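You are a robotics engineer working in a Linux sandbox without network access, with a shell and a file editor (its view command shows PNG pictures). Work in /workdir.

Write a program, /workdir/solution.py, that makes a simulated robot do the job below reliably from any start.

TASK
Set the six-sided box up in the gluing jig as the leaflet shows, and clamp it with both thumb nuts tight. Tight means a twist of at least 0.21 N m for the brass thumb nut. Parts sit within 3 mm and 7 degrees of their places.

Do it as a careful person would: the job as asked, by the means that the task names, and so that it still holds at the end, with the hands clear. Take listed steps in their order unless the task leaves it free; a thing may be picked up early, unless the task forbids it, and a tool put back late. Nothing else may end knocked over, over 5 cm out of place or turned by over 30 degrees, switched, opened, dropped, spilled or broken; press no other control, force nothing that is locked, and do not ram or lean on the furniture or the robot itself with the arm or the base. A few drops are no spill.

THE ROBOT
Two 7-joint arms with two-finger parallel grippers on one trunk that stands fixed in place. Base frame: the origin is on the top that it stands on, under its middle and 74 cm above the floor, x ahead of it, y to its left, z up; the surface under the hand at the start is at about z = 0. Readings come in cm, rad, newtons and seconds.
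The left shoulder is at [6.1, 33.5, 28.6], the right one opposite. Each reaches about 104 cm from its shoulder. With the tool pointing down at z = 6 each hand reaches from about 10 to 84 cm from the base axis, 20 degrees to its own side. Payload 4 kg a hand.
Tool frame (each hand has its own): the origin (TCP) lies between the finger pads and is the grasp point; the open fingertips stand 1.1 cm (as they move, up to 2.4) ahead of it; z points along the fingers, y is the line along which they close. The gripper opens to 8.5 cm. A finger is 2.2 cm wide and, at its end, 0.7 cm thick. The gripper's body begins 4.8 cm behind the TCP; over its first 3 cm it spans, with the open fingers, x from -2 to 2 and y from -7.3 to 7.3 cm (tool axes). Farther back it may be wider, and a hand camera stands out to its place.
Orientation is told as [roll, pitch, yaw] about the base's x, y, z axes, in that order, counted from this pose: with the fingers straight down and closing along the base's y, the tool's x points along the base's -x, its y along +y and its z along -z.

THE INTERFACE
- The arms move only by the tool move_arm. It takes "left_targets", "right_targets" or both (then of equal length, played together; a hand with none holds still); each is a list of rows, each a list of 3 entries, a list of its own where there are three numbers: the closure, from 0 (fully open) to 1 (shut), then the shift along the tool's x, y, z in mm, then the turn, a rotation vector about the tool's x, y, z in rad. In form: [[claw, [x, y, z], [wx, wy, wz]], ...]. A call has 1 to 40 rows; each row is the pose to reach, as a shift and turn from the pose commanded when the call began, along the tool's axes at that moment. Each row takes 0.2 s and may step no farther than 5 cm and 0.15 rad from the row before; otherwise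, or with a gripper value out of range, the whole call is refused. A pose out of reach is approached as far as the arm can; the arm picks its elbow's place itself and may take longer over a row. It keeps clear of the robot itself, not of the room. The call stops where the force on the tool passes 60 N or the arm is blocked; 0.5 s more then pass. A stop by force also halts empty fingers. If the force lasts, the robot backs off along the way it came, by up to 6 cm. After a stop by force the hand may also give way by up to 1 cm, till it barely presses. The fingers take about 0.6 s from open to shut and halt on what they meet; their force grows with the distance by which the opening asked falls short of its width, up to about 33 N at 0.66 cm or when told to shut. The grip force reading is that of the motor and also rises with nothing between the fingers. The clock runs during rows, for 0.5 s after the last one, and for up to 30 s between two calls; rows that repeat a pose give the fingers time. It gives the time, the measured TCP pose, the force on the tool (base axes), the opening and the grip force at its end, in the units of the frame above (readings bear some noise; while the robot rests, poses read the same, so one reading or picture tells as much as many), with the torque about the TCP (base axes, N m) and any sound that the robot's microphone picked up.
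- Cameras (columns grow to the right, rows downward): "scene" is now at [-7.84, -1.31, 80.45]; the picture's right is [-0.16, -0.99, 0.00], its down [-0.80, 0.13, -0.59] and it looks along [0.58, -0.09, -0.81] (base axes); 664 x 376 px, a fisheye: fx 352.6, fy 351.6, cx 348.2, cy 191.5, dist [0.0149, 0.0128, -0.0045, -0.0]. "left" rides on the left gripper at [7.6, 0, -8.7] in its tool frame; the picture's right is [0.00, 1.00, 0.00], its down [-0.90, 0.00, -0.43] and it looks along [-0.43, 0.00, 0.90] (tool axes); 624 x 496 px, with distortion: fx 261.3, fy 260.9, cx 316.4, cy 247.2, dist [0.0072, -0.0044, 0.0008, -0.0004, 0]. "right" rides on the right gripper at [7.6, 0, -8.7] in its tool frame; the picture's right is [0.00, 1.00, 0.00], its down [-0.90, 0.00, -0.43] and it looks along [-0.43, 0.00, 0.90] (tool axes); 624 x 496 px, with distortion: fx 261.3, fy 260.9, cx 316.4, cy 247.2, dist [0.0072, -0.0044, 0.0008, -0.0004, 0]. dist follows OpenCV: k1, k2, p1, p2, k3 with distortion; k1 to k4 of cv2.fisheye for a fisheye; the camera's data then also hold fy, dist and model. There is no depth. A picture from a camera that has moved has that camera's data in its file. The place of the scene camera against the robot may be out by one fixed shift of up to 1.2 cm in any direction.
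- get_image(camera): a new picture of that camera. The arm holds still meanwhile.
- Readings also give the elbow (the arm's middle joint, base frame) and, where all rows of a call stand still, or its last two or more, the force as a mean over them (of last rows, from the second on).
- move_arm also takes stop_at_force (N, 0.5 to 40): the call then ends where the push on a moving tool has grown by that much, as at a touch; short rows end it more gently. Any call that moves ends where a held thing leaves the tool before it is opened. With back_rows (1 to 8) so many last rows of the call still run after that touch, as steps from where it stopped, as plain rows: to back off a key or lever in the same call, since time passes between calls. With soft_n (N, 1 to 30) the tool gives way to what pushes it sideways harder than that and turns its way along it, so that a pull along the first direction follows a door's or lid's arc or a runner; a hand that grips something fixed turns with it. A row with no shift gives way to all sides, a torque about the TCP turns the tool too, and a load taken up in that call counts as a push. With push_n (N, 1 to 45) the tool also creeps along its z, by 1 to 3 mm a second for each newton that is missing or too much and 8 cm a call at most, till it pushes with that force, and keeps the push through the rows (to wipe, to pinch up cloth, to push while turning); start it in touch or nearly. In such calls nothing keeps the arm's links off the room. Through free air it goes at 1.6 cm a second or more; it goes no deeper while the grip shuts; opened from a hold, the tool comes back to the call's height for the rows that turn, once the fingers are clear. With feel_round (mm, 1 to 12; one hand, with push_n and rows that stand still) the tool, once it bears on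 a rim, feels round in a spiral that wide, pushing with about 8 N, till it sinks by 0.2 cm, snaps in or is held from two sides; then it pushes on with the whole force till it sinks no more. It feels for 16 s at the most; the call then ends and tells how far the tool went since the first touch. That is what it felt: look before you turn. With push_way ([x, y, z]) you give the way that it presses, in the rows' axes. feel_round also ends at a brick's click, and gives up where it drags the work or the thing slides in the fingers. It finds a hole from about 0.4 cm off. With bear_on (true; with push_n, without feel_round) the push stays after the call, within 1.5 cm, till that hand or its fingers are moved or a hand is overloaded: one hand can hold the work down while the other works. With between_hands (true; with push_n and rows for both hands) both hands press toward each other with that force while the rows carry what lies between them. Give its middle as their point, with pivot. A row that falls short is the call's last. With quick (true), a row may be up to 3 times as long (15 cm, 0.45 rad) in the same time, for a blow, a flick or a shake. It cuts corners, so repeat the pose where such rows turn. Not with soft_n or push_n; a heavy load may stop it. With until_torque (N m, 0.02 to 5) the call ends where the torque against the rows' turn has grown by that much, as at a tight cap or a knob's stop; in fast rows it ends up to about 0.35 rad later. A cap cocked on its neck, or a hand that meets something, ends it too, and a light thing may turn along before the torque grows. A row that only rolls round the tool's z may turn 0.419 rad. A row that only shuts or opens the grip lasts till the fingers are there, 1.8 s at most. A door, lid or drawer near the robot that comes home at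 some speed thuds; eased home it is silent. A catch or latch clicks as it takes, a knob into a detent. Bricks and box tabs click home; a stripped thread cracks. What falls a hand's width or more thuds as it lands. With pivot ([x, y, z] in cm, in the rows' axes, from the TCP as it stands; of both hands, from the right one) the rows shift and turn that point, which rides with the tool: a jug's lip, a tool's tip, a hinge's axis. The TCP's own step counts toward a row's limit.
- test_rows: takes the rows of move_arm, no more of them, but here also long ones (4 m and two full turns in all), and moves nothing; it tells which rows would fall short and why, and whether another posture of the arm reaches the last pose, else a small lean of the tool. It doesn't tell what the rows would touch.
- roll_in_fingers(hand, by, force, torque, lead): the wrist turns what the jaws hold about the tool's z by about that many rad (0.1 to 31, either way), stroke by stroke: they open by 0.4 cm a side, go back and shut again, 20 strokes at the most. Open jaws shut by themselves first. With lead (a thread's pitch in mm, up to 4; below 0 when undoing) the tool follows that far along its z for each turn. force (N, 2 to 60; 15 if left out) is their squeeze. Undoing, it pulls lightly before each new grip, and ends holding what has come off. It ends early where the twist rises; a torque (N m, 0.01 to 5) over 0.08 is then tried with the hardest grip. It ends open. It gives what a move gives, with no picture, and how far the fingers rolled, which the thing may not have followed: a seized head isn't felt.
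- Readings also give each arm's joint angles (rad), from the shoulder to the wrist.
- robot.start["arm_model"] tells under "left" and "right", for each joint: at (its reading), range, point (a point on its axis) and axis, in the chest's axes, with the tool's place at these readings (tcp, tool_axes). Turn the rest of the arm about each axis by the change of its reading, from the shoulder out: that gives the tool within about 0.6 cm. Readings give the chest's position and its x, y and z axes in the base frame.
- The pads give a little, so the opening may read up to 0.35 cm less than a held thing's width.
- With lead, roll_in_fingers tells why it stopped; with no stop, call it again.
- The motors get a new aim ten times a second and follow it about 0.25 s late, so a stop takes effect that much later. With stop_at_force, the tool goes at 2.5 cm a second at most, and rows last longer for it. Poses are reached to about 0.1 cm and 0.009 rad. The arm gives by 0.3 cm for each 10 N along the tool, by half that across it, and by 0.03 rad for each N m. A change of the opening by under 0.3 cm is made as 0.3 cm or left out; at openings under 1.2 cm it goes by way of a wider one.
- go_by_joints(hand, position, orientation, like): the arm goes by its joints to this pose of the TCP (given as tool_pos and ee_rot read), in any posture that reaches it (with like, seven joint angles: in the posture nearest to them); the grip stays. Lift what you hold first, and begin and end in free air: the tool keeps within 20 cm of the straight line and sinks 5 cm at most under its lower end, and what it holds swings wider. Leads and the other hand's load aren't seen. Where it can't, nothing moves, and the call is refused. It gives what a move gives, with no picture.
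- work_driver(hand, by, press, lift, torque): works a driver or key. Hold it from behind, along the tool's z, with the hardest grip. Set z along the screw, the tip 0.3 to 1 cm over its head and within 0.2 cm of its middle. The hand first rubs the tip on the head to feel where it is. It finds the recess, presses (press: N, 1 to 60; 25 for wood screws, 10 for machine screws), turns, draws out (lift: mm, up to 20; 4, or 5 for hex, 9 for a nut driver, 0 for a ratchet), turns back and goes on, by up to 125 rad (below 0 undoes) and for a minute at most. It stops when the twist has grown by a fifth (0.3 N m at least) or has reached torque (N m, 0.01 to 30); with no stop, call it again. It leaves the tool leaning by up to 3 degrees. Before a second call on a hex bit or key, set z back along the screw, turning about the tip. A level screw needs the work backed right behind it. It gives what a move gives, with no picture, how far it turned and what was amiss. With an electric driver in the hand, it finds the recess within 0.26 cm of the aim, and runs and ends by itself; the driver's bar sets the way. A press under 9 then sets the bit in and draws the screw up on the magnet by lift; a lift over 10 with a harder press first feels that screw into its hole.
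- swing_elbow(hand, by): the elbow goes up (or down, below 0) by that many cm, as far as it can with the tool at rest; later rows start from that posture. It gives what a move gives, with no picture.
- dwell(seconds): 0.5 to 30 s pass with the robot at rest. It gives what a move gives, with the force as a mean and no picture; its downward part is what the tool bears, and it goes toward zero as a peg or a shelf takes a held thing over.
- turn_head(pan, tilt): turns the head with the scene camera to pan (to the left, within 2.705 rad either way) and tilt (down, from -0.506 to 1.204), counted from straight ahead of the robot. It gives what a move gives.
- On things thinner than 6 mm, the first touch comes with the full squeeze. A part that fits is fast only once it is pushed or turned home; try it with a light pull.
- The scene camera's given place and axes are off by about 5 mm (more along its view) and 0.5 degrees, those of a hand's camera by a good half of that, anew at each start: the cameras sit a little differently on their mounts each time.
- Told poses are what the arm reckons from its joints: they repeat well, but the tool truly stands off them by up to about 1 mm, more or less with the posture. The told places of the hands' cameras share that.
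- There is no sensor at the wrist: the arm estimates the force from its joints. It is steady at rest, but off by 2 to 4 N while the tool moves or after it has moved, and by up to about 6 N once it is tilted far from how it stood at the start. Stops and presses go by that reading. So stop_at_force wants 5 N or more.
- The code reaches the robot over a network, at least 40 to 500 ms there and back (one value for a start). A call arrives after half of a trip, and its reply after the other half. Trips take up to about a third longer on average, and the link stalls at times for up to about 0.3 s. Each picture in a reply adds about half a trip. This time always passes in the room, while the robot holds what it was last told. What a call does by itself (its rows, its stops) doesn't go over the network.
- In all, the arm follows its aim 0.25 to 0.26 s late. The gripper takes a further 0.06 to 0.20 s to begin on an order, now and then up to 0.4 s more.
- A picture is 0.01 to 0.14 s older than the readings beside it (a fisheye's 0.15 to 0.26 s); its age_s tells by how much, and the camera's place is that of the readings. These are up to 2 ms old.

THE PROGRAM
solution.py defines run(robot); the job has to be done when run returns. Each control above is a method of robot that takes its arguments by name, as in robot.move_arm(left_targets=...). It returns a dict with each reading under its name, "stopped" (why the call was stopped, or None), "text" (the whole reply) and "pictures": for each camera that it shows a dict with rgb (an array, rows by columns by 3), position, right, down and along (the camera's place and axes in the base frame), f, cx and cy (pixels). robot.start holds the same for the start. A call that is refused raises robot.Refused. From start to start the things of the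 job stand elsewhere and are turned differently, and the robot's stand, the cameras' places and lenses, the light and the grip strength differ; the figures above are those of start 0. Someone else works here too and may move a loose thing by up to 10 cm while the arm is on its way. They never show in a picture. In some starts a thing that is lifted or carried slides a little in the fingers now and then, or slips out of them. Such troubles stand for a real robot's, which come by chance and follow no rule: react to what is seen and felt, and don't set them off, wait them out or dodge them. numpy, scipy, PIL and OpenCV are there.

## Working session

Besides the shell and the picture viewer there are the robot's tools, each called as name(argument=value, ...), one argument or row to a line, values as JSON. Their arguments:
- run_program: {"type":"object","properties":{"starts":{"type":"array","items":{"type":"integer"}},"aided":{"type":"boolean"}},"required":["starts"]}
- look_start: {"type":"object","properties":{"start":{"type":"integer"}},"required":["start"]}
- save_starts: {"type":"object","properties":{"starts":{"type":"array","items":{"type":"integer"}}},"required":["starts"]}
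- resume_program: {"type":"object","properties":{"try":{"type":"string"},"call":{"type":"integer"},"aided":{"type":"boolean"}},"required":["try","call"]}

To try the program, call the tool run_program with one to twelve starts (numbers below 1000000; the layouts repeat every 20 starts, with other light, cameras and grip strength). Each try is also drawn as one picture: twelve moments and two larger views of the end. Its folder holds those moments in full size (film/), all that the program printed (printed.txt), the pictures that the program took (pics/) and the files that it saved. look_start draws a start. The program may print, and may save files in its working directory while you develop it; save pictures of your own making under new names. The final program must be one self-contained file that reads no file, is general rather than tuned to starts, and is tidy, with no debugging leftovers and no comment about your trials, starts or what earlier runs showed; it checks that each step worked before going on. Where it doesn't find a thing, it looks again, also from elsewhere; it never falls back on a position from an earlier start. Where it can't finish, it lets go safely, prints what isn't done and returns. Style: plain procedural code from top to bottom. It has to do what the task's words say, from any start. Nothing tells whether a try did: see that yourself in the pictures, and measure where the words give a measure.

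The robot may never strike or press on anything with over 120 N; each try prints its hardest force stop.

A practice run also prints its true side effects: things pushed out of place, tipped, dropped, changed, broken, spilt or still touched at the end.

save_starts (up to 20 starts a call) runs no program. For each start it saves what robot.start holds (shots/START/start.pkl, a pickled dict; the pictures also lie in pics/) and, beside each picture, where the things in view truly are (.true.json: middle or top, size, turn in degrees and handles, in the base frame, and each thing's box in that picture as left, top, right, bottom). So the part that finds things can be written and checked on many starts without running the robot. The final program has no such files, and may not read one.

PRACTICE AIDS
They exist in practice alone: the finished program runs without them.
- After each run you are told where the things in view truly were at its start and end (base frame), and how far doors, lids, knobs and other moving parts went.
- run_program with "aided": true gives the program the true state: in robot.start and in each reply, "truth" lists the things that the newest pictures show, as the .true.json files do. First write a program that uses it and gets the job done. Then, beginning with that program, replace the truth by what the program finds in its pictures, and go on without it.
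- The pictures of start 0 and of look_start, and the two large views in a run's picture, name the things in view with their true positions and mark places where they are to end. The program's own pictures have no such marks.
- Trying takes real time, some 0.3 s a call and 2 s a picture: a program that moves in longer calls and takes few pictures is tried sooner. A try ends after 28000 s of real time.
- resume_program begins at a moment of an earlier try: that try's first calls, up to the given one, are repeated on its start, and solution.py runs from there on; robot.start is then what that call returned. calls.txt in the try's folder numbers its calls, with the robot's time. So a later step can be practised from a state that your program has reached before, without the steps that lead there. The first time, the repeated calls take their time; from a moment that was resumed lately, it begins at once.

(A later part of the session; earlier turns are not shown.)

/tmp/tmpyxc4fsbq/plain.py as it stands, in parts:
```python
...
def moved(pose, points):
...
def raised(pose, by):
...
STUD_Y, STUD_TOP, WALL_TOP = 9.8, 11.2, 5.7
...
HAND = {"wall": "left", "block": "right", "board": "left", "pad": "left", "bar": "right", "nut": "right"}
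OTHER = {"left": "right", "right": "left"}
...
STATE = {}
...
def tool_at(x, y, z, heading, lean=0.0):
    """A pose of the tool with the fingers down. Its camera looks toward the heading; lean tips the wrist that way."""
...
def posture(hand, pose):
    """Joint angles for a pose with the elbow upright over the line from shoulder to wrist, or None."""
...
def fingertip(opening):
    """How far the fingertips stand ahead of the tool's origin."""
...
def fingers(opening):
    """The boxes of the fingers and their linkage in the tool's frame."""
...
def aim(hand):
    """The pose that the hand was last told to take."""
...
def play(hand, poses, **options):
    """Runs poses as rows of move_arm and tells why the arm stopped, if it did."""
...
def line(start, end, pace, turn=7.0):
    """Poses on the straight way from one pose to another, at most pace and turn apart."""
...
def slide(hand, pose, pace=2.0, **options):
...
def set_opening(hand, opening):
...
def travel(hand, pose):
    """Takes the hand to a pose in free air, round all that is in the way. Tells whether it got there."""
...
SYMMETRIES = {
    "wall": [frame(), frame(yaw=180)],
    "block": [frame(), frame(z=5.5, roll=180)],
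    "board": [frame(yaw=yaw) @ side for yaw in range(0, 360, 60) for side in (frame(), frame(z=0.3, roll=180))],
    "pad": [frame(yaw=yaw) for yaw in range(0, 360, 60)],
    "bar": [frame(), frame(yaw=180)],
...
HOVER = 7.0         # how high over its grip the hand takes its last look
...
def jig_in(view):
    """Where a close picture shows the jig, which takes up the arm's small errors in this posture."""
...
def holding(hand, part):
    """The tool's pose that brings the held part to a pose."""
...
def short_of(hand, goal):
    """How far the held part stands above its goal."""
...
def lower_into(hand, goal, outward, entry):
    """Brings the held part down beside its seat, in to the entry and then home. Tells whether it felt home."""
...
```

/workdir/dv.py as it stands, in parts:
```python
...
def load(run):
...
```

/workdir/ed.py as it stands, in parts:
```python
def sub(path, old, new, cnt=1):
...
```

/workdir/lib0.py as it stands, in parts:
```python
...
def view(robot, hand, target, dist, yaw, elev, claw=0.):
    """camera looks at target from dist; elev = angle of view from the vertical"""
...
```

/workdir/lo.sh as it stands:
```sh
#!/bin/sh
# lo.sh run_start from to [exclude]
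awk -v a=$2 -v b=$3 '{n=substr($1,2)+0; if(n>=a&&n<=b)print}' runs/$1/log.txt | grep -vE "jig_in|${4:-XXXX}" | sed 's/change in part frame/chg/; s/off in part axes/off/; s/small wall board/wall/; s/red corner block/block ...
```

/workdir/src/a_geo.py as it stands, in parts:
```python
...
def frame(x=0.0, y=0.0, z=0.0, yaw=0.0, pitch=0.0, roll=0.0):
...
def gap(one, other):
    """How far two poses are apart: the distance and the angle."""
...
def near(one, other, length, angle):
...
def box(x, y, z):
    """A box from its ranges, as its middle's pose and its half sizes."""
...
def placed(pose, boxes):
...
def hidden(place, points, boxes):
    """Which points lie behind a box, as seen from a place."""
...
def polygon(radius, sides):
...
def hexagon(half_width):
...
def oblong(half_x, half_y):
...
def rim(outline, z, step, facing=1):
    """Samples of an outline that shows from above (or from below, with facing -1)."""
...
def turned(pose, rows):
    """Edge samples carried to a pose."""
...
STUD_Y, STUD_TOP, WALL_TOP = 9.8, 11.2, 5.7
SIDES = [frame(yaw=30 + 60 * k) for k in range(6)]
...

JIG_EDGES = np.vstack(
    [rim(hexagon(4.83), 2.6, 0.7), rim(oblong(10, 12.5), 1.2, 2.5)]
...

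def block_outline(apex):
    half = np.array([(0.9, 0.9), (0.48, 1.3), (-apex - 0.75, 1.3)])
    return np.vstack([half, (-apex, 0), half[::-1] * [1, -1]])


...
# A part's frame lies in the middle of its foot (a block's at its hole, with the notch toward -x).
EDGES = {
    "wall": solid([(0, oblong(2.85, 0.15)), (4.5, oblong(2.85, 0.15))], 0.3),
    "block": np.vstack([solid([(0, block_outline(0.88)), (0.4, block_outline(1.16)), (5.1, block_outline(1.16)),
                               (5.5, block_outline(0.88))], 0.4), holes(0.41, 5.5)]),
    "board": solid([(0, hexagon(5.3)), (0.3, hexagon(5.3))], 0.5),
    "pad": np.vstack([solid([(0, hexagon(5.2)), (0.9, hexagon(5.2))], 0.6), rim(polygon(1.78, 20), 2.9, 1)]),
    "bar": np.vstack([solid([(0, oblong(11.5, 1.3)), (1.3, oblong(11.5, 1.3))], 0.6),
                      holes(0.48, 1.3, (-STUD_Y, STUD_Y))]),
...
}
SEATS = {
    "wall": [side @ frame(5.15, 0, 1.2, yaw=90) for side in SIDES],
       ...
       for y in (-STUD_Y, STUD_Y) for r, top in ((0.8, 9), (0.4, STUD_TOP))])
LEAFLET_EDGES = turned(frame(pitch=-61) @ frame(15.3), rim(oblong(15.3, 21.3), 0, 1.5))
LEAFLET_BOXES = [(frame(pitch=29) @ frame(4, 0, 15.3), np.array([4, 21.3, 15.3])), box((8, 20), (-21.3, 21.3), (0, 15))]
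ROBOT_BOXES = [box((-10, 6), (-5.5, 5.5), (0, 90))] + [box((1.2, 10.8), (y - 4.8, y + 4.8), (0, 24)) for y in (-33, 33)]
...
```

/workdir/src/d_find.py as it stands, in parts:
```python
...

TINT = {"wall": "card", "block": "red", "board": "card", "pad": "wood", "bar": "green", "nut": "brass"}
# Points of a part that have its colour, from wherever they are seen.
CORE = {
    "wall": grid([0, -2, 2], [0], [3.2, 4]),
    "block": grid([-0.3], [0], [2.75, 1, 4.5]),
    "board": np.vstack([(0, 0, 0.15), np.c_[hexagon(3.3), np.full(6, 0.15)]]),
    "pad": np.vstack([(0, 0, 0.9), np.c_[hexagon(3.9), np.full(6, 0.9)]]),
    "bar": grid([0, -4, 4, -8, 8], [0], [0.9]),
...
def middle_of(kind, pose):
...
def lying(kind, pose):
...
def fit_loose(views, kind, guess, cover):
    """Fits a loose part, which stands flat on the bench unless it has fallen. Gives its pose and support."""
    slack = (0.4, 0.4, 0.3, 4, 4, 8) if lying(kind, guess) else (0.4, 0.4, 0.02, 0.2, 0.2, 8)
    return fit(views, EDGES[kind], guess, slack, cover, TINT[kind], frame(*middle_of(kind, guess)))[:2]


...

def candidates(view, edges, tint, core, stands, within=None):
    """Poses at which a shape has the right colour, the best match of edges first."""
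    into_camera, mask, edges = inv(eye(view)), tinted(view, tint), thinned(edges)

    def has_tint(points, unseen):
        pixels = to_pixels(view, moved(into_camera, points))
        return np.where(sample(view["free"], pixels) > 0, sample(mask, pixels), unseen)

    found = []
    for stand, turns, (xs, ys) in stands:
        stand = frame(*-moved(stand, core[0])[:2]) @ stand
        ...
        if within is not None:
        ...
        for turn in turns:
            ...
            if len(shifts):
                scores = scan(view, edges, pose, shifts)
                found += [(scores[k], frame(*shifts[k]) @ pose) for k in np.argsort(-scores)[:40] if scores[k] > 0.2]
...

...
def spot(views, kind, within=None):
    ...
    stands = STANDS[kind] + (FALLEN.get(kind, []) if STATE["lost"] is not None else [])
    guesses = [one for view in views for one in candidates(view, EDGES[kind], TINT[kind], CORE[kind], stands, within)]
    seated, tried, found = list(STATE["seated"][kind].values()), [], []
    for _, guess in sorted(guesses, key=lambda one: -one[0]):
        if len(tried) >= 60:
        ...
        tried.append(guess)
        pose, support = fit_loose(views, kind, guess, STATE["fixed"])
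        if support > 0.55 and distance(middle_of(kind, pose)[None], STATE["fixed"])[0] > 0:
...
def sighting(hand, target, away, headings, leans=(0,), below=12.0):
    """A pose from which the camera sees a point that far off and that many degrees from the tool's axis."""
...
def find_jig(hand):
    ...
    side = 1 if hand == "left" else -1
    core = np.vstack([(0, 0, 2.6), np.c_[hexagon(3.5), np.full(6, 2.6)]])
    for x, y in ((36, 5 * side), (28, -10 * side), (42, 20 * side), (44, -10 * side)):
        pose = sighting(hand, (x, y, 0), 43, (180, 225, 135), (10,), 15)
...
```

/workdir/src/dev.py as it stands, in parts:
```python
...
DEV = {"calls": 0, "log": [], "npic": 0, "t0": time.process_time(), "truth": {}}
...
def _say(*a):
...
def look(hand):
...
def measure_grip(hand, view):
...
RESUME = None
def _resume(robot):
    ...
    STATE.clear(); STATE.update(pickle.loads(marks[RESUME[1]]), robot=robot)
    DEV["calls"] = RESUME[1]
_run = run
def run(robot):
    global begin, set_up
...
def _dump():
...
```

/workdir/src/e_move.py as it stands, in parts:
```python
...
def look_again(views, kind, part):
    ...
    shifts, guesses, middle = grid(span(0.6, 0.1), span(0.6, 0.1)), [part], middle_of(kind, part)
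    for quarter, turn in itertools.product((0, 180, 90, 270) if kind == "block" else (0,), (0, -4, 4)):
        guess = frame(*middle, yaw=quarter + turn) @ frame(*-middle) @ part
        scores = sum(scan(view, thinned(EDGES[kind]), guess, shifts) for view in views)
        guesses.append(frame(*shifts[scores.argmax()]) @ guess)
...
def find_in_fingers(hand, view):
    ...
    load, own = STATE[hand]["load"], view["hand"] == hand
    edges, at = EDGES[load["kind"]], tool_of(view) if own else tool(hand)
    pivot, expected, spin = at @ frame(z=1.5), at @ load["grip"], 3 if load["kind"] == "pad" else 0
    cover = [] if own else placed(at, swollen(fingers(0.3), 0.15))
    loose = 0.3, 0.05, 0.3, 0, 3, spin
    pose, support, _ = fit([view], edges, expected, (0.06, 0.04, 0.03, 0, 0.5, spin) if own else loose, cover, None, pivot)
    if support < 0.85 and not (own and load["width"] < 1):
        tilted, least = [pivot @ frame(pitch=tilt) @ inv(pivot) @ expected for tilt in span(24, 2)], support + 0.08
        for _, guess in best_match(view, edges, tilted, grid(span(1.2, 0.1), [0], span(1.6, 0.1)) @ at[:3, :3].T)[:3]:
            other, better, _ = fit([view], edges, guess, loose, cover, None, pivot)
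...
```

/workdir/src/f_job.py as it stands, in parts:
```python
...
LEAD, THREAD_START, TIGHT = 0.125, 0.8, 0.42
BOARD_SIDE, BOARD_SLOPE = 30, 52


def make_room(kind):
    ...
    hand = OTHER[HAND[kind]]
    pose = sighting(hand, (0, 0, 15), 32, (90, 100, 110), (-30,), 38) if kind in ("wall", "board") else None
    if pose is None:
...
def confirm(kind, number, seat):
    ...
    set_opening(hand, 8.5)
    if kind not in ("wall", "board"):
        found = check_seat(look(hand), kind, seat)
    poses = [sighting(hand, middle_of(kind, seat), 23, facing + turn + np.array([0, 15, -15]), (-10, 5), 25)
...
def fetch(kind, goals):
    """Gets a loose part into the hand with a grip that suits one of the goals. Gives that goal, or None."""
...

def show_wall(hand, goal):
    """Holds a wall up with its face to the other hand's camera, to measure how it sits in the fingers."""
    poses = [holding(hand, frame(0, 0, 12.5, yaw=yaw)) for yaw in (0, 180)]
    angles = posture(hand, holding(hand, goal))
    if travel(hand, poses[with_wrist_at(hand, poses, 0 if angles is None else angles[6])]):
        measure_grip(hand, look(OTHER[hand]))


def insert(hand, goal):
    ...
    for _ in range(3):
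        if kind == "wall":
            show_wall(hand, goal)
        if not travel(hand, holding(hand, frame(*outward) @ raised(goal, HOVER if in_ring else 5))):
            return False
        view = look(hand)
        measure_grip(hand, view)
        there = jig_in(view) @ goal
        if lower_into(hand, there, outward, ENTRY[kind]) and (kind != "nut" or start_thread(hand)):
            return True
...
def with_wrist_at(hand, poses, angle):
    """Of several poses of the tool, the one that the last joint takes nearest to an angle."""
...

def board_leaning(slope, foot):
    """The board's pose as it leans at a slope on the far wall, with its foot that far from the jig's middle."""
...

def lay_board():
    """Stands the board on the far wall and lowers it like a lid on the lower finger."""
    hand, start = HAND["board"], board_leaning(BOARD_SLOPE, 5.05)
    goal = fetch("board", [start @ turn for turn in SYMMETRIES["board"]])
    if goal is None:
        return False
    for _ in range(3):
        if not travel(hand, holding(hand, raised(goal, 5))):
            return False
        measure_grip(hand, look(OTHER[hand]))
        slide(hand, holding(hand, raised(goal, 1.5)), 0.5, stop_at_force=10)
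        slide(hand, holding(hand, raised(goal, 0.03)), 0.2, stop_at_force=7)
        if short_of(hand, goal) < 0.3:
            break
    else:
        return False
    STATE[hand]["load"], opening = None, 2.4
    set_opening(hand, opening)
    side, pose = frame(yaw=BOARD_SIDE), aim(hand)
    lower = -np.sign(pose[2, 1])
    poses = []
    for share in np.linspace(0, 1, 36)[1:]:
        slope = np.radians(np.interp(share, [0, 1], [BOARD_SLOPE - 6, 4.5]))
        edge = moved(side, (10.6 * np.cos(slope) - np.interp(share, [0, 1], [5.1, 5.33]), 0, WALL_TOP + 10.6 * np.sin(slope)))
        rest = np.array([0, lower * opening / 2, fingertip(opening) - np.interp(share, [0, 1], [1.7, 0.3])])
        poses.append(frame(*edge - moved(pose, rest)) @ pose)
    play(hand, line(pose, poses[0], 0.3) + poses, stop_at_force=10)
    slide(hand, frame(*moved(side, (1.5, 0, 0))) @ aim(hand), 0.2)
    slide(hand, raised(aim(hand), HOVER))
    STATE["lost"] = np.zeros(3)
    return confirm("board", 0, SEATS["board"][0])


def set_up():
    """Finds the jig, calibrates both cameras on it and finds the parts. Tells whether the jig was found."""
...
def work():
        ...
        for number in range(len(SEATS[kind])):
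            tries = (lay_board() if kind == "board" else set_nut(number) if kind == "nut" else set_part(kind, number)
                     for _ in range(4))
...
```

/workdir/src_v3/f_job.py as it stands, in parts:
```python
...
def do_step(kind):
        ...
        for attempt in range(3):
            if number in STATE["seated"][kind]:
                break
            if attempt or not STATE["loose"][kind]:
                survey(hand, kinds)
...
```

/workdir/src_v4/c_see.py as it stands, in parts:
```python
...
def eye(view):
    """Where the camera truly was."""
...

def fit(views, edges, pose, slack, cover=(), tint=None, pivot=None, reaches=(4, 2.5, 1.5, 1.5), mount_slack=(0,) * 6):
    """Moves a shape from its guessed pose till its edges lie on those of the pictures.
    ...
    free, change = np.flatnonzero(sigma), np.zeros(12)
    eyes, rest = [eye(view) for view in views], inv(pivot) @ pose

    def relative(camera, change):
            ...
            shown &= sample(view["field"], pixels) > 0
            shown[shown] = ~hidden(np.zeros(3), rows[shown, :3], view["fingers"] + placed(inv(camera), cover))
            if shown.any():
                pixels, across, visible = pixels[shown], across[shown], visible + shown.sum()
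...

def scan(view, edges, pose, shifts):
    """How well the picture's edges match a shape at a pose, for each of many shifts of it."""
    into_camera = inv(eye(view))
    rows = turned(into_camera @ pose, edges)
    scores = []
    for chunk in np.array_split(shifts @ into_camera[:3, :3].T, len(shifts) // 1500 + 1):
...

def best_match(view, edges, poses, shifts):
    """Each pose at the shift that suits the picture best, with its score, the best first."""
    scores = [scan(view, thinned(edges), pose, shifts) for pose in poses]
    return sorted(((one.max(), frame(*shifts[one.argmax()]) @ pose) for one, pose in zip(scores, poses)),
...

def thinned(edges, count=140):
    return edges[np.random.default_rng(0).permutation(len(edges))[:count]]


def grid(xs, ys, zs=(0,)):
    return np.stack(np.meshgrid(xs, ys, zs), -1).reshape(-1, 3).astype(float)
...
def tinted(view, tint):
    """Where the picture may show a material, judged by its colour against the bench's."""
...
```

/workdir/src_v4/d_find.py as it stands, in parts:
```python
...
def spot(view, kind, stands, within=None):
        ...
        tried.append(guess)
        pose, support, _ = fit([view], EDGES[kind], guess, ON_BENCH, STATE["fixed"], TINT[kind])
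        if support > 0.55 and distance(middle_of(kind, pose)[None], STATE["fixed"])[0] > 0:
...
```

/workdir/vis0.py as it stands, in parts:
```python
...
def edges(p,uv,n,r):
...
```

View /workdir/v/a.png

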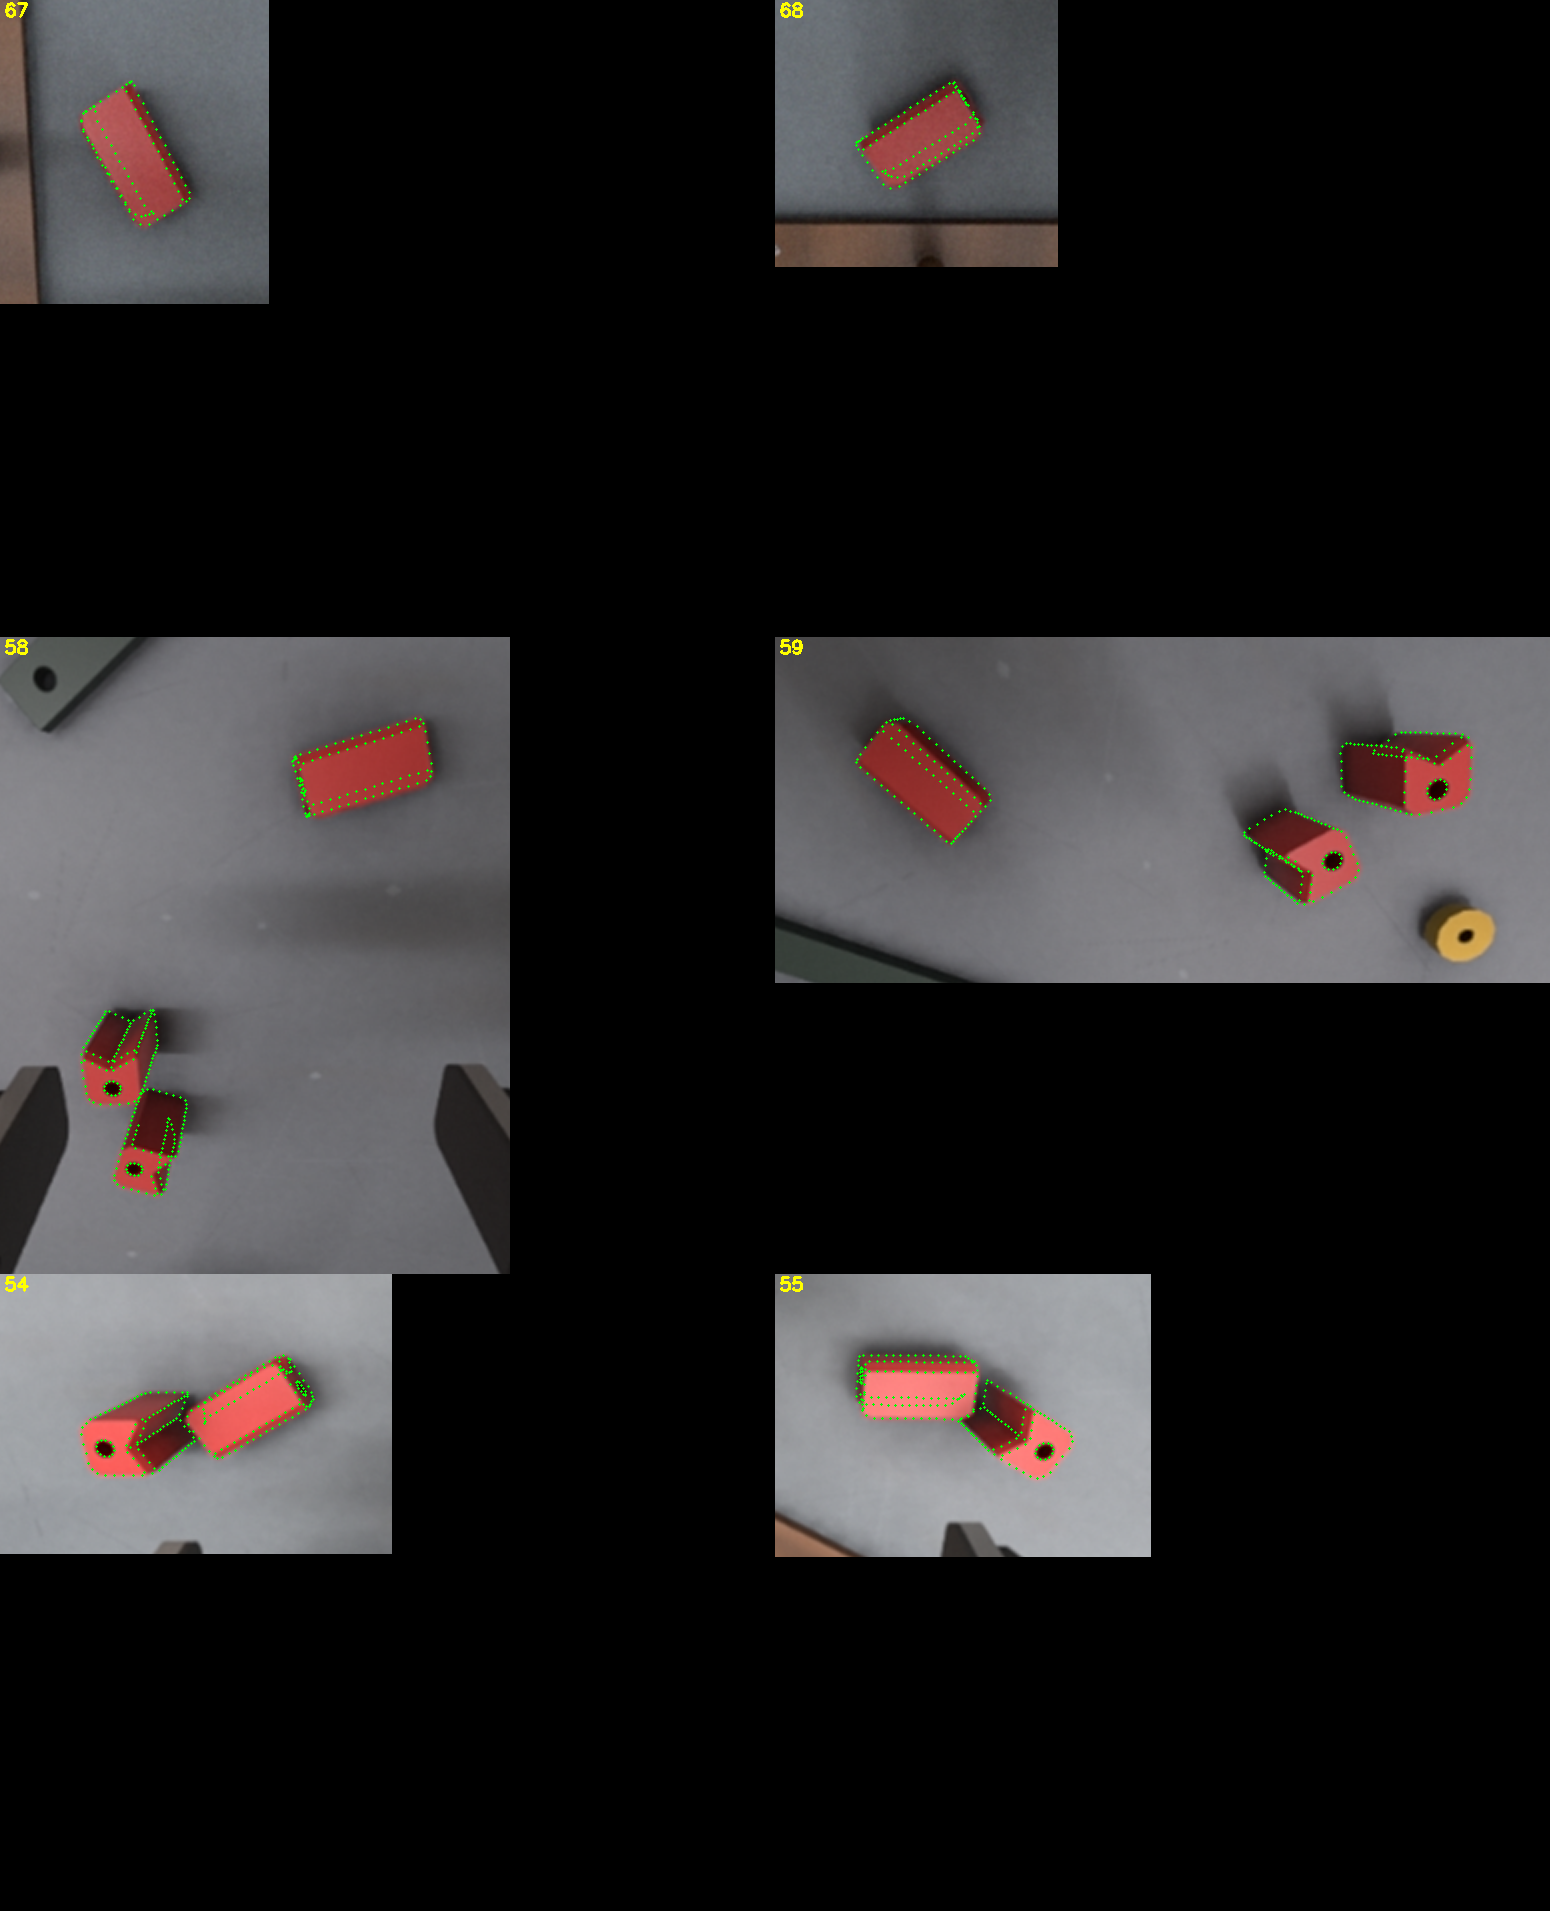

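```bash
cd /workdir && cat > e.py <<'E'
from ed import sub
sub("a_geo.py",'''SEATS = {''','''# What of a part may hide its own edges.
BODY = {"block": [box((-1.0, 0.45), (-1.25, 1.25), (0.05, 5.45))]
        + [box((-1.75, -1.0), side, (0.4, 5.1)) for side in ((1.17, 1.25), (-1.25, -1.17))]}
SEATS = {''')
sub("c_see.py",'''def fit(views, edges, pose, slack, cover=(), tint=None, pivot=None, reaches=(4, 2.5, 1.5, 1.5), mount_slack=(0,) * 6):''',
'''def fit(views, shape, pose, slack, cover=(), tint=None, pivot=None, reaches=(4, 2.5, 1.5, 1.5), mount_slack=(0,) * 6):''')
sub("c_see.py",'''    eyes, rest = [eye(view) for view in views], inv(pivot) @ pose
''','''    eyes, rest, edges = [eye(view) for view in views], inv(pivot) @ pose, EDGES[shape]
''')
sub("c_see.py",'''            shown[shown] = ~hidden(np.zeros(3), rows[shown, :3], view["fingers"] + placed(inv(camera), cover))
''','''            screens = view["fingers"] + placed(inv(camera), cover) + placed(relative(camera, change), BODY.get(shape, ()))
            shown[shown] = ~hidden(np.zeros(3), rows[shown, :3], screens)
''')
s=open("src/a_geo.py").read()
a=s.index("JIG_EDGES = "); b=s.index("def block_outline")
s=s[:a]+"\n"+s[b:]
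s=s.replace('''EDGES = {
''','''EDGES = {
    "jig": np.vstack([rim(hexagon(4.83), 2.6, 0.7), rim(oblong(10, 12.5), 1.2, 2.5)]
                     + [turned(side @ frame(5.845), rim(oblong(0.38, 1.22), 2.6, 0.7)) for side in SIDES]
                     + [turned(frame(y=y), rim(polygon(radius, sides), z, 1))
                        for y in (-STUD_Y, STUD_Y) for radius, sides, z in ((0.3, 6, STUD_TOP), (0.82, 12, 8.95))]),
    "leaflet": turned(frame(pitch=-61) @ frame(15.3), rim(oblong(15.3, 21.3), 0, 1.5)),
''',1)
s=s.replace("LEAFLET_EDGES = turned(frame(pitch=-61) @ frame(15.3), rim(oblong(15.3, 21.3), 0, 1.5))\n","")
open("src/a_geo.py","w").write(s)
import re,glob
for f in glob.glob("src/[c-f]_*.py"):
    s=open(f).read()
    s=s.replace("JIG_EDGES",'"jig"').replace("LEAFLET_EDGES",'"leaflet"')
    s=s.replace("fit(views, EDGES[kind]","fit(views, kind").replace("fit([view], EDGES[kind]","fit([view], kind")
    s=s.replace("candidates(view, EDGES[kind], TINT[kind], CORE[kind], stands, within)","candidates(view, kind, stands, within)")
    s=s.replace("scan(view, thinned(EDGES[kind]), guess","scan(view, kind, guess")
    open(f,"w").write(s)
sub("c_see.py",'''def scan(view, edges, pose, shifts):''','''def scan(view, shape, pose, shifts):''')
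sub("c_see.py",'''    rows = turned(into_camera @ pose, edges)
    scores = []''','''    rows = turned(into_camera @ pose, np.random.default_rng(0).permutation(EDGES[shape])[:140])
    scores = []''')
sub("c_see.py",'''def best_match(view, edges, poses, shifts):''','''def best_match(view, shape, poses, shifts):''')
sub("c_see.py",'''scan(view, thinned(edges), pose, shifts) for''','''scan(view, shape, pose, shifts) for''')
sub("c_see.py",'''def thinned(edges, count=140):
    return edges[np.random.default_rng(0).permutation(len(edges))[:count]]


''','')
sub("d_find.py",'''def candidates(view, edges, tint, core, stands, within=None):''','''def candidates(view, shape, stands, within=None):''')
sub("d_find.py",'''into_camera, mask, edges = inv(eye(view)), tinted(view, tint), thinned(edges)''','''into_camera, mask, core = inv(eye(view)), tinted(view, TINT[shape]), CORE[shape]''')
sub("d_find.py",'''scores = scan(view, edges, pose, shifts)''','''scores = scan(view, shape, pose, shifts)''')
sub("d_find.py",'''TINT = {"wall"''','''TINT = {"jig": "wood", "wall"''')
sub("d_find.py",'''CORE = {
''','''CORE = {
    "jig": np.vstack([(0, 0, 2.6), np.c_[hexagon(3.5), np.full(6, 2.6)]]),
''')
sub("d_find.py",'''    core = np.vstack([(0, 0, 2.6), np.c_[hexagon(3.5), np.full(6, 2.6)]])
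''','')
sub("d_find.py",'''candidates(view, "jig", "wood", core, stands)''','''candidates(view, "jig", stands)''')
sub("e_move.py",'''    edges, at = EDGES[load["kind"]], tool_of''','''    kind, at = load["kind"], tool_of''')
sub("e_move.py",'''3 if load["kind"] == "pad" else 0''','''3 if kind == "pad" else 0''')
s=open("src/e_move.py").read().replace("[view], edges,","[view], kind,").replace("best_match(view, edges,","best_match(view, kind,"); open("src/e_move.py","w").write(s)
s=open("src/d_find.py").read()
a=s.index("    for _, guess in sorted(guesses"); b=s.index("        pose, support = fit_loose(views, kind, guess, STATE")
s=s[:a]+'''    for score, guess in sorted(guesses, key=lambda one: -one[0]):
        rivals = [(best, one) for best, one in tried if norm(middle_of(kind, one) - middle_of(kind, guess)) < 2.5]
        alike = [one for _, one in rivals if gap(guess, one)[1] < 50]
        if rivals and score < 0.75 * rivals[0][0] or len(alike) >= 2 or any(near(guess, one, 0.7, 25) for one in alike):
            continue
        if len(tried) >= 90:
            break
        tried.append((score, guess))
'''+s[b:]
open("src/d_find.py","w").write(s)
sub("e_move.py",'''(0, 180, 90, 270) if kind == "block" else (0,), (0, -4, 4)):''','''quarters, (0, -4, 4)):''')
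sub("e_move.py",'''    for quarter, turn in itertools.product(quarters''','''    quarters = (0, 180, 90, 270) if kind == "block" and not lying(kind, part) else (0,)
    for quarter, turn in itertools.product(quarters''')
E
python3 e.py && sed -i 's/^sheet.*//' x.py && python3 x.py | grep -v true
```

```text
runs/016_start45 lost [ -5.15 -17.57  13.02]
   2 11.5s [([-0.02, -17.39, 1.38], [-0.02, 0.99, -0.11], np.float64(0.89))]
   1 4.5s [([-0.08, -17.43, 1.33], [-0.03, 1.0, -0.04], np.float64(0.86))]
   1 6.2s [([0.05, -17.32, 0.9], [-0.01, 0.99, -0.14], np.float64(0.91))]
runs/016_start48 lost [  1.98 -37.54  13.02]
   2 9.0s [([-11.86, -32.43, 2.73], [-0.0, 0.0, 1.0], np.float64(0.86)), ([7.41, -42.92, 1.28], [-0.01, 1.0, 0.01], np.float64(0.83)), ([-6.38, -31.24, 2.75], [0.0, 0.0, 1.0], np.float64(0.73))]
   1 5.4s [([7.31, -42.84, 1.74], [-0.08, 0.99, 0.08], np.float64(0.91)), ([-11.82, -32.44, 2.74], [0.0, 0.0, 1.0], np.float64(0.9)), ([-6.36, -31.26, 2.75], [0.0, -0.0, 1.0], np.float64(0.7))]
   1 2.5s [([-11.86, -32.43, 2.75], [-0.0, 0.0, 1.0], np.float64(0.79)), ([7.39, -42.9, 1.33], [0.01, 1.0, 0.01], np.float64(0.77)), ([-6.41, -31.22, 2.75], [-0.0, -0.0, 1.0], np.float64(0.75))]
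runs/016_start51 lost [-18.4  -10.53  12.9 ]
   2 6.4s [([-20.5, -2.98, 1.26], [-0.02, 1.0, 0.01], np.float64(0.8)), ([-21.34, 1.96, 2.74], [0.0, 0.0, 1.0], np.float64(0.78))]
   1 3.4s [([-20.5, -2.99, 1.32], [-0.0, 1.0, 0.01], np.float64(0.8)), ([-21.34, 1.94, 2.75], [-0.0, 0.0, 1.0], np.float64(0.74))]
   1 3.7s [([-20.53, -2.71, 0.87], [-0.04, 0.99, 0.14], np.float64(0.91)), ([-21.36, 1.93, 2.75], [0.0, 0.0, 1.0], np.float64(0.77))]
```

```bash
cd /workdir && cat > e.py <<'E'
from ed import sub
sub("d_find.py",'''    """Fits a loose part, which stands flat on the bench unless it has fallen. Gives its pose and support."""
    slack = (0.4, 0.4, 0.3, 4, 4, 8) if lying(kind, guess) else (0.4, 0.4, 0.02, 0.2, 0.2, 8)
''','''    """Fits a loose part, which rests flat unless it has fallen and two pictures say otherwise. Gives pose and support."""
    slack = (0.4, 0.4, 0.2, 2, 2, 8) if lying(kind, guess) and len(views) > 1 else (0.4, 0.4, 0.02, 0.2, 0.2, 8)
''')
sub("f_job.py",'''def show_wall(hand, goal):
    """Holds a wall up with its face to the other hand's camera, to measure how it sits in the fingers."""
    poses = [holding(hand, frame(0, 0, 12.5, yaw=yaw)) for yaw in (0, 180)]
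    angles = posture(hand, holding(hand, goal))
    if travel(hand, poses[with_wrist_at(hand, poses, 0 if angles is None else angles[6])]):
        measure_grip(hand, look(OTHER[hand]))
''','''def hover_over(hand, goal, height):
    """Brings the held part over its goal and measures the grip. Gives where the jig shows from there, or None.

    The hand's own camera sees a thin part edge-on, so that is first held up with its face to the other camera.
    """
    kind, angles = STATE[hand]["load"]["kind"], posture(hand, holding(hand, goal))
    if kind in SHOWN_AT:
        poses = [tool_at(0, 0, SHOWN_AT[kind], heading) for heading in (0, 180)]
        if travel(hand, poses[with_wrist_at(hand, poses, 0 if angles is None else angles[6])]):
            measure_grip(hand, look(OTHER[hand]))
    if not travel(hand, holding(hand, raised(goal, height))):
        return None
    view = look(hand)
    measure_grip(hand, view)
    return jig_in(view)
''')
sub("f_job.py",'''        if kind == "wall":
            show_wall(hand, goal)
        if not travel(hand, holding(hand, frame(*outward) @ raised(goal, HOVER if in_ring else 5))):
            return False
        view = look(hand)
        measure_grip(hand, view)
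        there = jig_in(view) @ goal
        if lower_into(hand, there, outward,''','''        jig = hover_over(hand, frame(*outward) @ goal, HOVER if in_ring else 5)
        if jig is None:
            return False
        if lower_into(hand, jig @ goal, outward,''')
sub("f_job.py",'''BOARD_SIDE, BOARD_SLOPE = 30, 52
''','''BOARD_SIDE, BOARD_SLOPE, BOARD_FOOT, BOARD_LIFT = 30, 52, 5.25, 0.3
SHOWN_AT = {"wall": 17.5, "board": 23}
''')
sub("f_job.py",'''(-30,), 38) if kind in ("wall", "board") else None''','''(-30,), 38) if kind in SHOWN_AT else None''')
sub("f_job.py",'''    if kind not in ("wall", "board"):
        found''','''    if kind not in SHOWN_AT:
        found''')
s=open("src/f_job.py").read()
a=s.index("def board_leaning"); b=s.index("def set_up")
s=s[:a]+'''def lay_board():
    """Stands the board aslant on the far wall and lowers it like a lid on the lower finger."""
    hand = HAND["board"]
    start = frame(yaw=BOARD_SIDE) @ frame(-BOARD_FOOT, 0, WALL_TOP + BOARD_LIFT, pitch=-BOARD_SLOPE) @ frame(5.3, yaw=90)
    goal = fetch("board", [start @ turn for turn in SYMMETRIES["board"]])
    for _ in range(3):
        jig = None if goal is None else hover_over(hand, goal, 5)
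        if jig is None:
            return False
        slide(hand, holding(hand, raised(jig @ goal, 1.5)), 0.5, stop_at_force=10)
        slide(hand, holding(hand, jig @ goal), 0.2, stop_at_force=7)
        if short_of(hand, goal) < 0.3:
            break
        slide(hand, raised(aim(hand), 3), 0.7)
    else:
        return False
    STATE[hand]["load"], opening = None, 2.4
    set_opening(hand, opening)
    side, pose, poses = jig @ frame(yaw=BOARD_SIDE), aim(hand), []
    for share in np.linspace(0, 1, 36):
        slope = np.radians(np.interp(share, [0, 1], [BOARD_SLOPE - 6, 4.5]))
        edge = moved(side, (10.6 * np.cos(slope) - 5.2 - 0.13 * share, 0, WALL_TOP + 10.6 * np.sin(slope)))
        rest = (0, -np.sign(pose[2, 1]) * opening / 2, fingertip(opening) - 1.7 + 1.4 * share)
        poses.append(frame(*edge - moved(pose, rest)) @ pose)
    play(hand, line(pose, poses[0], 0.3) + poses, stop_at_force=10)
    slide(hand, frame(*side[:3, 0] * 1.5) @ aim(hand), 0.2)
    slide(hand, raised(aim(hand), HOVER))
    STATE["lost"] = np.zeros(3)
    return confirm("board", 0, SEATS["board"][0])


'''+s[b:]
open("src/f_job.py","w").write(s)
sub("f_job.py",'''            tries = (lay_board()''','''            if number in STATE["seated"][kind]:
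                continue
            tries = (lay_board()''')
sub("dev.py",'''    DEV["calls"] = RESUME[1]
''','''    DEV["calls"] = RESUME[1]
    for h in OTHER: STATE[h].setdefault("barred", [])
''')
E
python3 e.py; grep -n "continue" src/f_job.py; sed -i '/if number in STATE\["seated"\]\[kind\]:/,+1d' src/f_job.py; grep -n "continue" src/f_job.py
cat >> src/dev.py <<'E'
for _n, _k in (("set_part", None), ("set_nut", "nut"), ("lay_board", "board")):
    def _skipping(inner, fixed):
        def outer(*a):
            kind = fixed or a[0]; number = a[-1] if a else 0
            return number in STATE["seated"][kind] or inner(*a)
        return outer
    globals()[_n] = _skipping(globals()[_n], _k)
E
cat > eb.py <<'E'
_q = open("/workdir/queue.txt").read().split("\n"); open("/workdir/queue.txt", "w").write("\n".join(_q[1:]))
BOARD_FOOT, BOARD_LIFT, _DX, _DY = map(float, _q[0].split())
_hover = hover_over
def hover_over(hand, goal, height):
    out = _hover(hand, goal, height)
    return out @ frame(*moved(frame(yaw=BOARD_SIDE), (_DX, _DY, 0)))
def confirm(kind, number, seat):
    travel("left", sighting("left", (0, 0, 6), 23, (90, 100), (-10, 5), 25)); look("left")
    t = [t for t in DEV["truth"] if t["name"].startswith("six")][0]
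    _say("BOARD", _q[0], moved(inv(STATE["left"]["jig"]), t["centre"]), t["tilt"], t["yaw"], t["foot_top_z"])
    _dump(); raise SystemExit
def run(robot):
    _resume(robot)
    try: lay_board()
    except SystemExit: pass
E
printf "5.25 0.3 0 0\n5.25 0.3 0 0.25\n5.25 0.3 0.2 0.15\n5.25 0.3 -0.2 -0.15\n" > queue.txt; ./build.sh dev 016_start41 365 ../eb.py
```

```text
238:                continue
```

resume_program(
  try="016_start41",
  call=365,
  aided=true,
)

```text
start 41: the program ran to its end; ended at 855 s after 24 calls; force stops 0; side effects: none; picture: runs/018_start41/film.png
truly, at the start (base frame, cm): small wall board middle [26.0, 13.5, 2.9], turned -90.0 degrees; small wall board middle [29.6, 13.5, 2.9], turned -90.0 degrees; small wall board middle [33.2, 13.5, 2.9], turned -90.0 degrees; small wall board middle [36.8, 13.5, 2.9], turned -90.0 degrees; small wall board middle [40.4, 13.5, 2.9], turned -90.0 degrees; small wall board middle [44.0, 13.5, 2.9], turned -90.0 degrees; red corner block middle [35.8, -36.5, 2.8], turned 158.0 degrees; red corner block middle [26.3, -24.1, 2.8], turned 76.0 degrees; red corner block middle [34.9, -51.5, 2.8], turned -111.0 degrees; red corner block middle [38.6, -24.4, 2.8], turned 29.0 degrees; red corner block middle [32.0, -29.7, 2.8], turned -24.0 degrees; red corner block middle [24.5, -37.5, 2.8], turned -3.0 degrees; six-sided bottom board middle [28.0, 27.5, 5.9], turned 180.0 degrees; pressing pad middle [42.4, 29.0, 1.5], turned 177.0 degrees; green clamp bar middle [48.5, -45.2, 0.7], turned 85.0 degrees; brass thumb nut middle [36.6, -42.2, 0.9], turned -96.0 degrees
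truly, at the end (base frame, cm): small wall board middle [32.0, -11.2, 3.5], turned 0.0 degrees; small wall board middle [27.5, -8.6, 3.5], turned -60.0 degrees; small wall board middle [36.5, -8.6, 3.5], turned -120.0 degrees; small wall board middle [27.5, -3.5, 3.5], turned -120.0 degrees; red corner block middle [35.5, 0.0, 4.0], turned 60.0 degrees; red corner block middle [28.5, -12.0, 4.0], turned -119.0 degrees; red corner block middle [38.9, -6.0, 4.0], turned 0.0 degrees; red corner block middle [28.5, 0.0, 4.0], turned 120.0 degrees; red corner block middle [25.1, -6.0, 4.0], turned 179.0 degrees; red corner block middle [35.5, -12.0, 4.0], turned -60.0 degrees; six-sided bottom board middle [31.9, -6.0, 5.9], turned 30.0 degrees; pressing pad middle [42.4, 29.0, 1.5], turned 177.0 degrees; green clamp bar middle [48.5, -45.2, 0.7], turned 85.0 degrees; brass thumb nut middle [36.6, -42.2, 0.9], turned -96.0 degrees; brass thumb nut middle [13.7, -18.4, 0.9], turned -43.0 degrees; leaflet middle [57.9, -6.0, 13.3], turned -90.0 degrees
```

```bash
cd /workdir && ./lo.sh 018_start41 0 999 | cut -c1-170; printf "5.25 0.3 0 0.25\n5.25 0.3 0.25 0.15\n5.25 0.3 -0.2 -0.15\n5.25 0.3 0.1 -0.4\n" > queue.txt
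```

```text
[365] MARK lay_board
[370] look_again board pic 1 sup 0.64 at (-4.17 33.50 5.89 | 89.7 -0.1 90.6) -> (-4.21 33.52 5.87 | 89.9 -0.1 90.0) moved 0.04 0.3
[376] pick left board True width 0.27 part (-4.22 33.49 5.89 | 90.0 0 90.2) grip (0.00 5.94 0.15 | -90.0 0 0)
[379] TRUE held six-sided bottom board off [-0.04 -0.01 -0.05] tilt 90 yaw 10.0
[379] measure_grip right True pic 3 sup 0.94 chg (0.00 0.00 0.00 | 0 0 0)
[381] TRUE held six-sided bottom board off [-0.11  0.06 -0.03] tilt 52 yaw 30.0
[381] measure_grip left True pic 4 sup 1.00 chg (-0.04 0.01 -0.00 | 0 0 -0.1)
[389] BOARD 5.25 0.3 0 0 [-0.09 -0.03  5.92] 0 30.0 [5.7, 6.0]
```

resume_program(
  try="016_start41",
  call=365,
  aided=true,
)

```text
start 41: the program ran to its end; ended at 854 s after 24 calls; force stops 0; side effects: none; picture: runs/019_start41/film.png
truly, at the start (base frame, cm): small wall board middle [26.0, 13.5, 2.9], turned -90.0 degrees; small wall board middle [29.6, 13.5, 2.9], turned -90.0 degrees; small wall board middle [33.2, 13.5, 2.9], turned -90.0 degrees; small wall board middle [36.8, 13.5, 2.9], turned -90.0 degrees; small wall board middle [40.4, 13.5, 2.9], turned -90.0 degrees; small wall board middle [44.0, 13.5, 2.9], turned -90.0 degrees; red corner block middle [35.8, -36.5, 2.8], turned 158.0 degrees; red corner block middle [26.3, -24.1, 2.8], turned 76.0 degrees; red corner block middle [34.9, -51.5, 2.8], turned -111.0 degrees; red corner block middle [38.6, -24.4, 2.8], turned 29.0 degrees; red corner block middle [32.0, -29.7, 2.8], turned -24.0 degrees; red corner block middle [24.5, -37.5, 2.8], turned -3.0 degrees; six-sided bottom board middle [28.0, 27.5, 5.9], turned 180.0 degrees; pressing pad middle [42.4, 29.0, 1.5], turned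 177.0 degrees; green clamp bar middle [48.5, -45.2, 0.7], turned 85.0 degrees; brass thumb nut middle [36.6, -42.2, 0.9], turned -96.0 degrees
truly, at the end (base frame, cm): small wall board middle [32.0, -11.2, 3.5], turned 0.0 degrees; small wall board middle [27.5, -8.6, 3.5], turned -60.0 degrees; small wall board middle [36.5, -8.6, 3.5], turned -120.0 degrees; small wall board middle [27.5, -3.5, 3.5], turned -120.0 degrees; red corner block middle [35.5, 0.0, 4.0], turned 60.0 degrees; red corner block middle [28.5, -12.0, 4.0], turned -120.0 degrees; red corner block middle [38.9, -6.0, 4.0], turned 0.0 degrees; red corner block middle [28.5, 0.0, 4.0], turned 120.0 degrees; red corner block middle [25.1, -6.0, 4.0], turned -180.0 degrees; red corner block middle [35.5, -12.0, 4.0], turned -60.0 degrees; six-sided bottom board middle [31.9, -6.0, 5.9], turned 30.0 degrees; pressing pad middle [42.4, 29.0, 1.5], turned 177.0 degrees; green clamp bar middle [48.5, -45.2, 0.7], turned 85.0 degrees; brass thumb nut middle [36.6, -42.2, 0.9], turned -96.0 degrees; brass thumb nut middle [13.7, -18.4, 0.9], turned -43.0 degrees; leaflet middle [57.9, -6.0, 13.3], turned -90.0 degrees
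```

resume_program(
  try="016_start41",
  call=365,
  aided=true,
)

```text
start 41: the program ran to its end; ended at 855 s after 24 calls; force stops 0; side effects: none; picture: runs/020_start41/film.png
truly, at the start (base frame, cm): small wall board middle [26.0, 13.5, 2.9], turned -90.0 degrees; small wall board middle [29.6, 13.5, 2.9], turned -90.0 degrees; small wall board middle [33.2, 13.5, 2.9], turned -90.0 degrees; small wall board middle [36.8, 13.5, 2.9], turned -90.0 degrees; small wall board middle [40.4, 13.5, 2.9], turned -90.0 degrees; small wall board middle [44.0, 13.5, 2.9], turned -90.0 degrees; red corner block middle [35.8, -36.5, 2.8], turned 158.0 degrees; red corner block middle [26.3, -24.1, 2.8], turned 76.0 degrees; red corner block middle [34.9, -51.5, 2.8], turned -111.0 degrees; red corner block middle [38.6, -24.4, 2.8], turned 29.0 degrees; red corner block middle [32.0, -29.7, 2.8], turned -24.0 degrees; red corner block middle [24.5, -37.5, 2.8], turned -3.0 degrees; six-sided bottom board middle [28.0, 27.5, 5.9], turned 180.0 degrees; pressing pad middle [42.4, 29.0, 1.5], turned 177.0 degrees; green clamp bar middle [48.5, -45.2, 0.7], turned 85.0 degrees; brass thumb nut middle [36.6, -42.2, 0.9], turned -96.0 degrees
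truly, at the end (base frame, cm): small wall board middle [32.0, -11.2, 3.5], turned 0.0 degrees; small wall board middle [27.5, -8.6, 3.6], turned -60.0 degrees; small wall board middle [36.4, -8.6, 3.5], turned -119.0 degrees; small wall board middle [27.5, -3.4, 3.5], turned -120.0 degrees; red corner block middle [35.5, 0.0, 4.0], turned 60.0 degrees; red corner block middle [28.6, -12.0, 4.0], turned -120.0 degrees; red corner block middle [38.9, -6.0, 4.0], turned 0.0 degrees; red corner block middle [28.5, 0.0, 4.0], turned 120.0 degrees; red corner block middle [25.1, -6.0, 4.0], turned -178.0 degrees; red corner block middle [35.5, -12.0, 4.0], turned -60.0 degrees; six-sided bottom board middle [32.2, -5.8, 6.3], turned 29.0 degrees; pressing pad middle [42.4, 29.0, 1.5], turned 177.0 degrees; green clamp bar middle [48.5, -45.2, 0.7], turned 85.0 degrees; brass thumb nut middle [36.6, -42.2, 0.9], turned -96.0 degrees; brass thumb nut middle [13.7, -18.4, 0.9], turned -43.0 degrees; leaflet middle [57.9, -6.0, 13.3], turned -90.0 degrees
```

resume_program(
  try="016_start41",
  call=365,
  aided=true,
)

```text
start 41: the program ran to its end; ended at 874 s after 33 calls; force stops 0; side effects: hex bottom is still touched; picture: runs/021_start41/film.png
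truly, at the start (base frame, cm): small wall board middle [26.0, 13.5, 2.9], turned -90.0 degrees; small wall board middle [29.6, 13.5, 2.9], turned -90.0 degrees; small wall board middle [33.2, 13.5, 2.9], turned -90.0 degrees; small wall board middle [36.8, 13.5, 2.9], turned -90.0 degrees; small wall board middle [40.4, 13.5, 2.9], turned -90.0 degrees; small wall board middle [44.0, 13.5, 2.9], turned -90.0 degrees; red corner block middle [35.8, -36.5, 2.8], turned 158.0 degrees; red corner block middle [26.3, -24.1, 2.8], turned 76.0 degrees; red corner block middle [34.9, -51.5, 2.8], turned -111.0 degrees; red corner block middle [38.6, -24.4, 2.8], turned 29.0 degrees; red corner block middle [32.0, -29.7, 2.8], turned -24.0 degrees; red corner block middle [24.5, -37.5, 2.8], turned -3.0 degrees; six-sided bottom board middle [28.0, 27.5, 5.9], turned 180.0 degrees; pressing pad middle [42.4, 29.0, 1.5], turned 177.0 degrees; green clamp bar middle [48.5, -45.2, 0.7], turned 85.0 degrees; brass thumb nut middle [36.6, -42.2, 0.9], turned -96.0 degrees
truly, at the end (base frame, cm): small wall board middle [32.0, -11.2, 3.5], turned 0.0 degrees; small wall board middle [27.6, -8.6, 3.5], turned -60.0 degrees; small wall board middle [32.0, -0.9, 3.5], turned 180.0 degrees; small wall board middle [36.5, -3.4, 3.5], turned -60.0 degrees; small wall board middle [36.5, -8.6, 3.5], turned -120.0 degrees; small wall board middle [27.5, -3.5, 3.5], turned -120.0 degrees; red corner block middle [35.5, 0.0, 4.0], turned 60.0 degrees; red corner block middle [28.5, -12.0, 4.0], turned -120.0 degrees; red corner block middle [38.9, -6.0, 4.0], turned 0.0 degrees; red corner block middle [28.5, 0.0, 4.0], turned 120.0 degrees; red corner block middle [25.1, -6.0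, 4.0], turned 179.0 degrees; red corner block middle [35.5, -12.0, 4.0], turned -60.0 degrees; six-sided bottom board middle [30.3, -7.2, 13.6], turned 30.0 degrees; pressing pad middle [42.4, 29.0, 1.5], turned 177.0 degrees; green clamp bar middle [48.5, -45.2, 0.7], turned 85.0 degrees; brass thumb nut middle [36.6, -42.2, 0.9], turned -96.0 degrees
```

resume_program(
  try="016_start41",
  call=365,
  aided=true,
)

```text
start 41: the program ran to its end; ended at 871 s after 31 calls; force stops 0; side effects: none; picture: runs/022_start41/film.png
truly, at the start (base frame, cm): small wall board middle [26.0, 13.5, 2.9], turned -90.0 degrees; small wall board middle [29.6, 13.5, 2.9], turned -90.0 degrees; small wall board middle [33.2, 13.5, 2.9], turned -90.0 degrees; small wall board middle [36.8, 13.5, 2.9], turned -90.0 degrees; small wall board middle [40.4, 13.5, 2.9], turned -90.0 degrees; small wall board middle [44.0, 13.5, 2.9], turned -90.0 degrees; red corner block middle [35.8, -36.5, 2.8], turned 158.0 degrees; red corner block middle [26.3, -24.1, 2.8], turned 76.0 degrees; red corner block middle [34.9, -51.5, 2.8], turned -111.0 degrees; red corner block middle [38.6, -24.4, 2.8], turned 29.0 degrees; red corner block middle [32.0, -29.7, 2.8], turned -24.0 degrees; red corner block middle [24.5, -37.5, 2.8], turned -3.0 degrees; six-sided bottom board middle [28.0, 27.5, 5.9], turned 180.0 degrees; pressing pad middle [42.4, 29.0, 1.5], turned 177.0 degrees; green clamp bar middle [48.5, -45.2, 0.7], turned 85.0 degrees; brass thumb nut middle [36.6, -42.2, 0.9], turned -96.0 degrees
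truly, at the end (base frame, cm): small wall board middle [32.0, -11.2, 3.5], turned 1.0 degrees; small wall board middle [27.5, -8.5, 3.6], turned -59.0 degrees; small wall board middle [36.5, -8.6, 3.5], turned -120.0 degrees; small wall board middle [27.5, -3.4, 3.5], turned -119.0 degrees; red corner block middle [35.5, 0.0, 4.0], turned 60.0 degrees; red corner block middle [28.6, -12.0, 4.0], turned -122.0 degrees; red corner block middle [38.9, -6.0, 4.0], turned 0.0 degrees; red corner block middle [28.5, 0.0, 4.0], turned 119.0 degrees; red corner block middle [25.1, -6.0, 4.0], turned 180.0 degrees; red corner block middle [35.5, -12.0, 4.0], turned -59.0 degrees; six-sided bottom board middle [32.2, -5.9, 6.3], turned 31.0 degrees; pressing pad middle [42.4, 29.0, 1.5], turned 177.0 degrees; green clamp bar middle [48.5, -45.2, 0.7], turned 85.0 degrees; brass thumb nut middle [36.6, -42.2, 0.9], turned -96.0 degrees; brass thumb nut middle [13.7, -18.4, 0.9], turned -43.0 degrees; leaflet middle [57.9, -6.0, 13.3], turned -90.0 degrees
```

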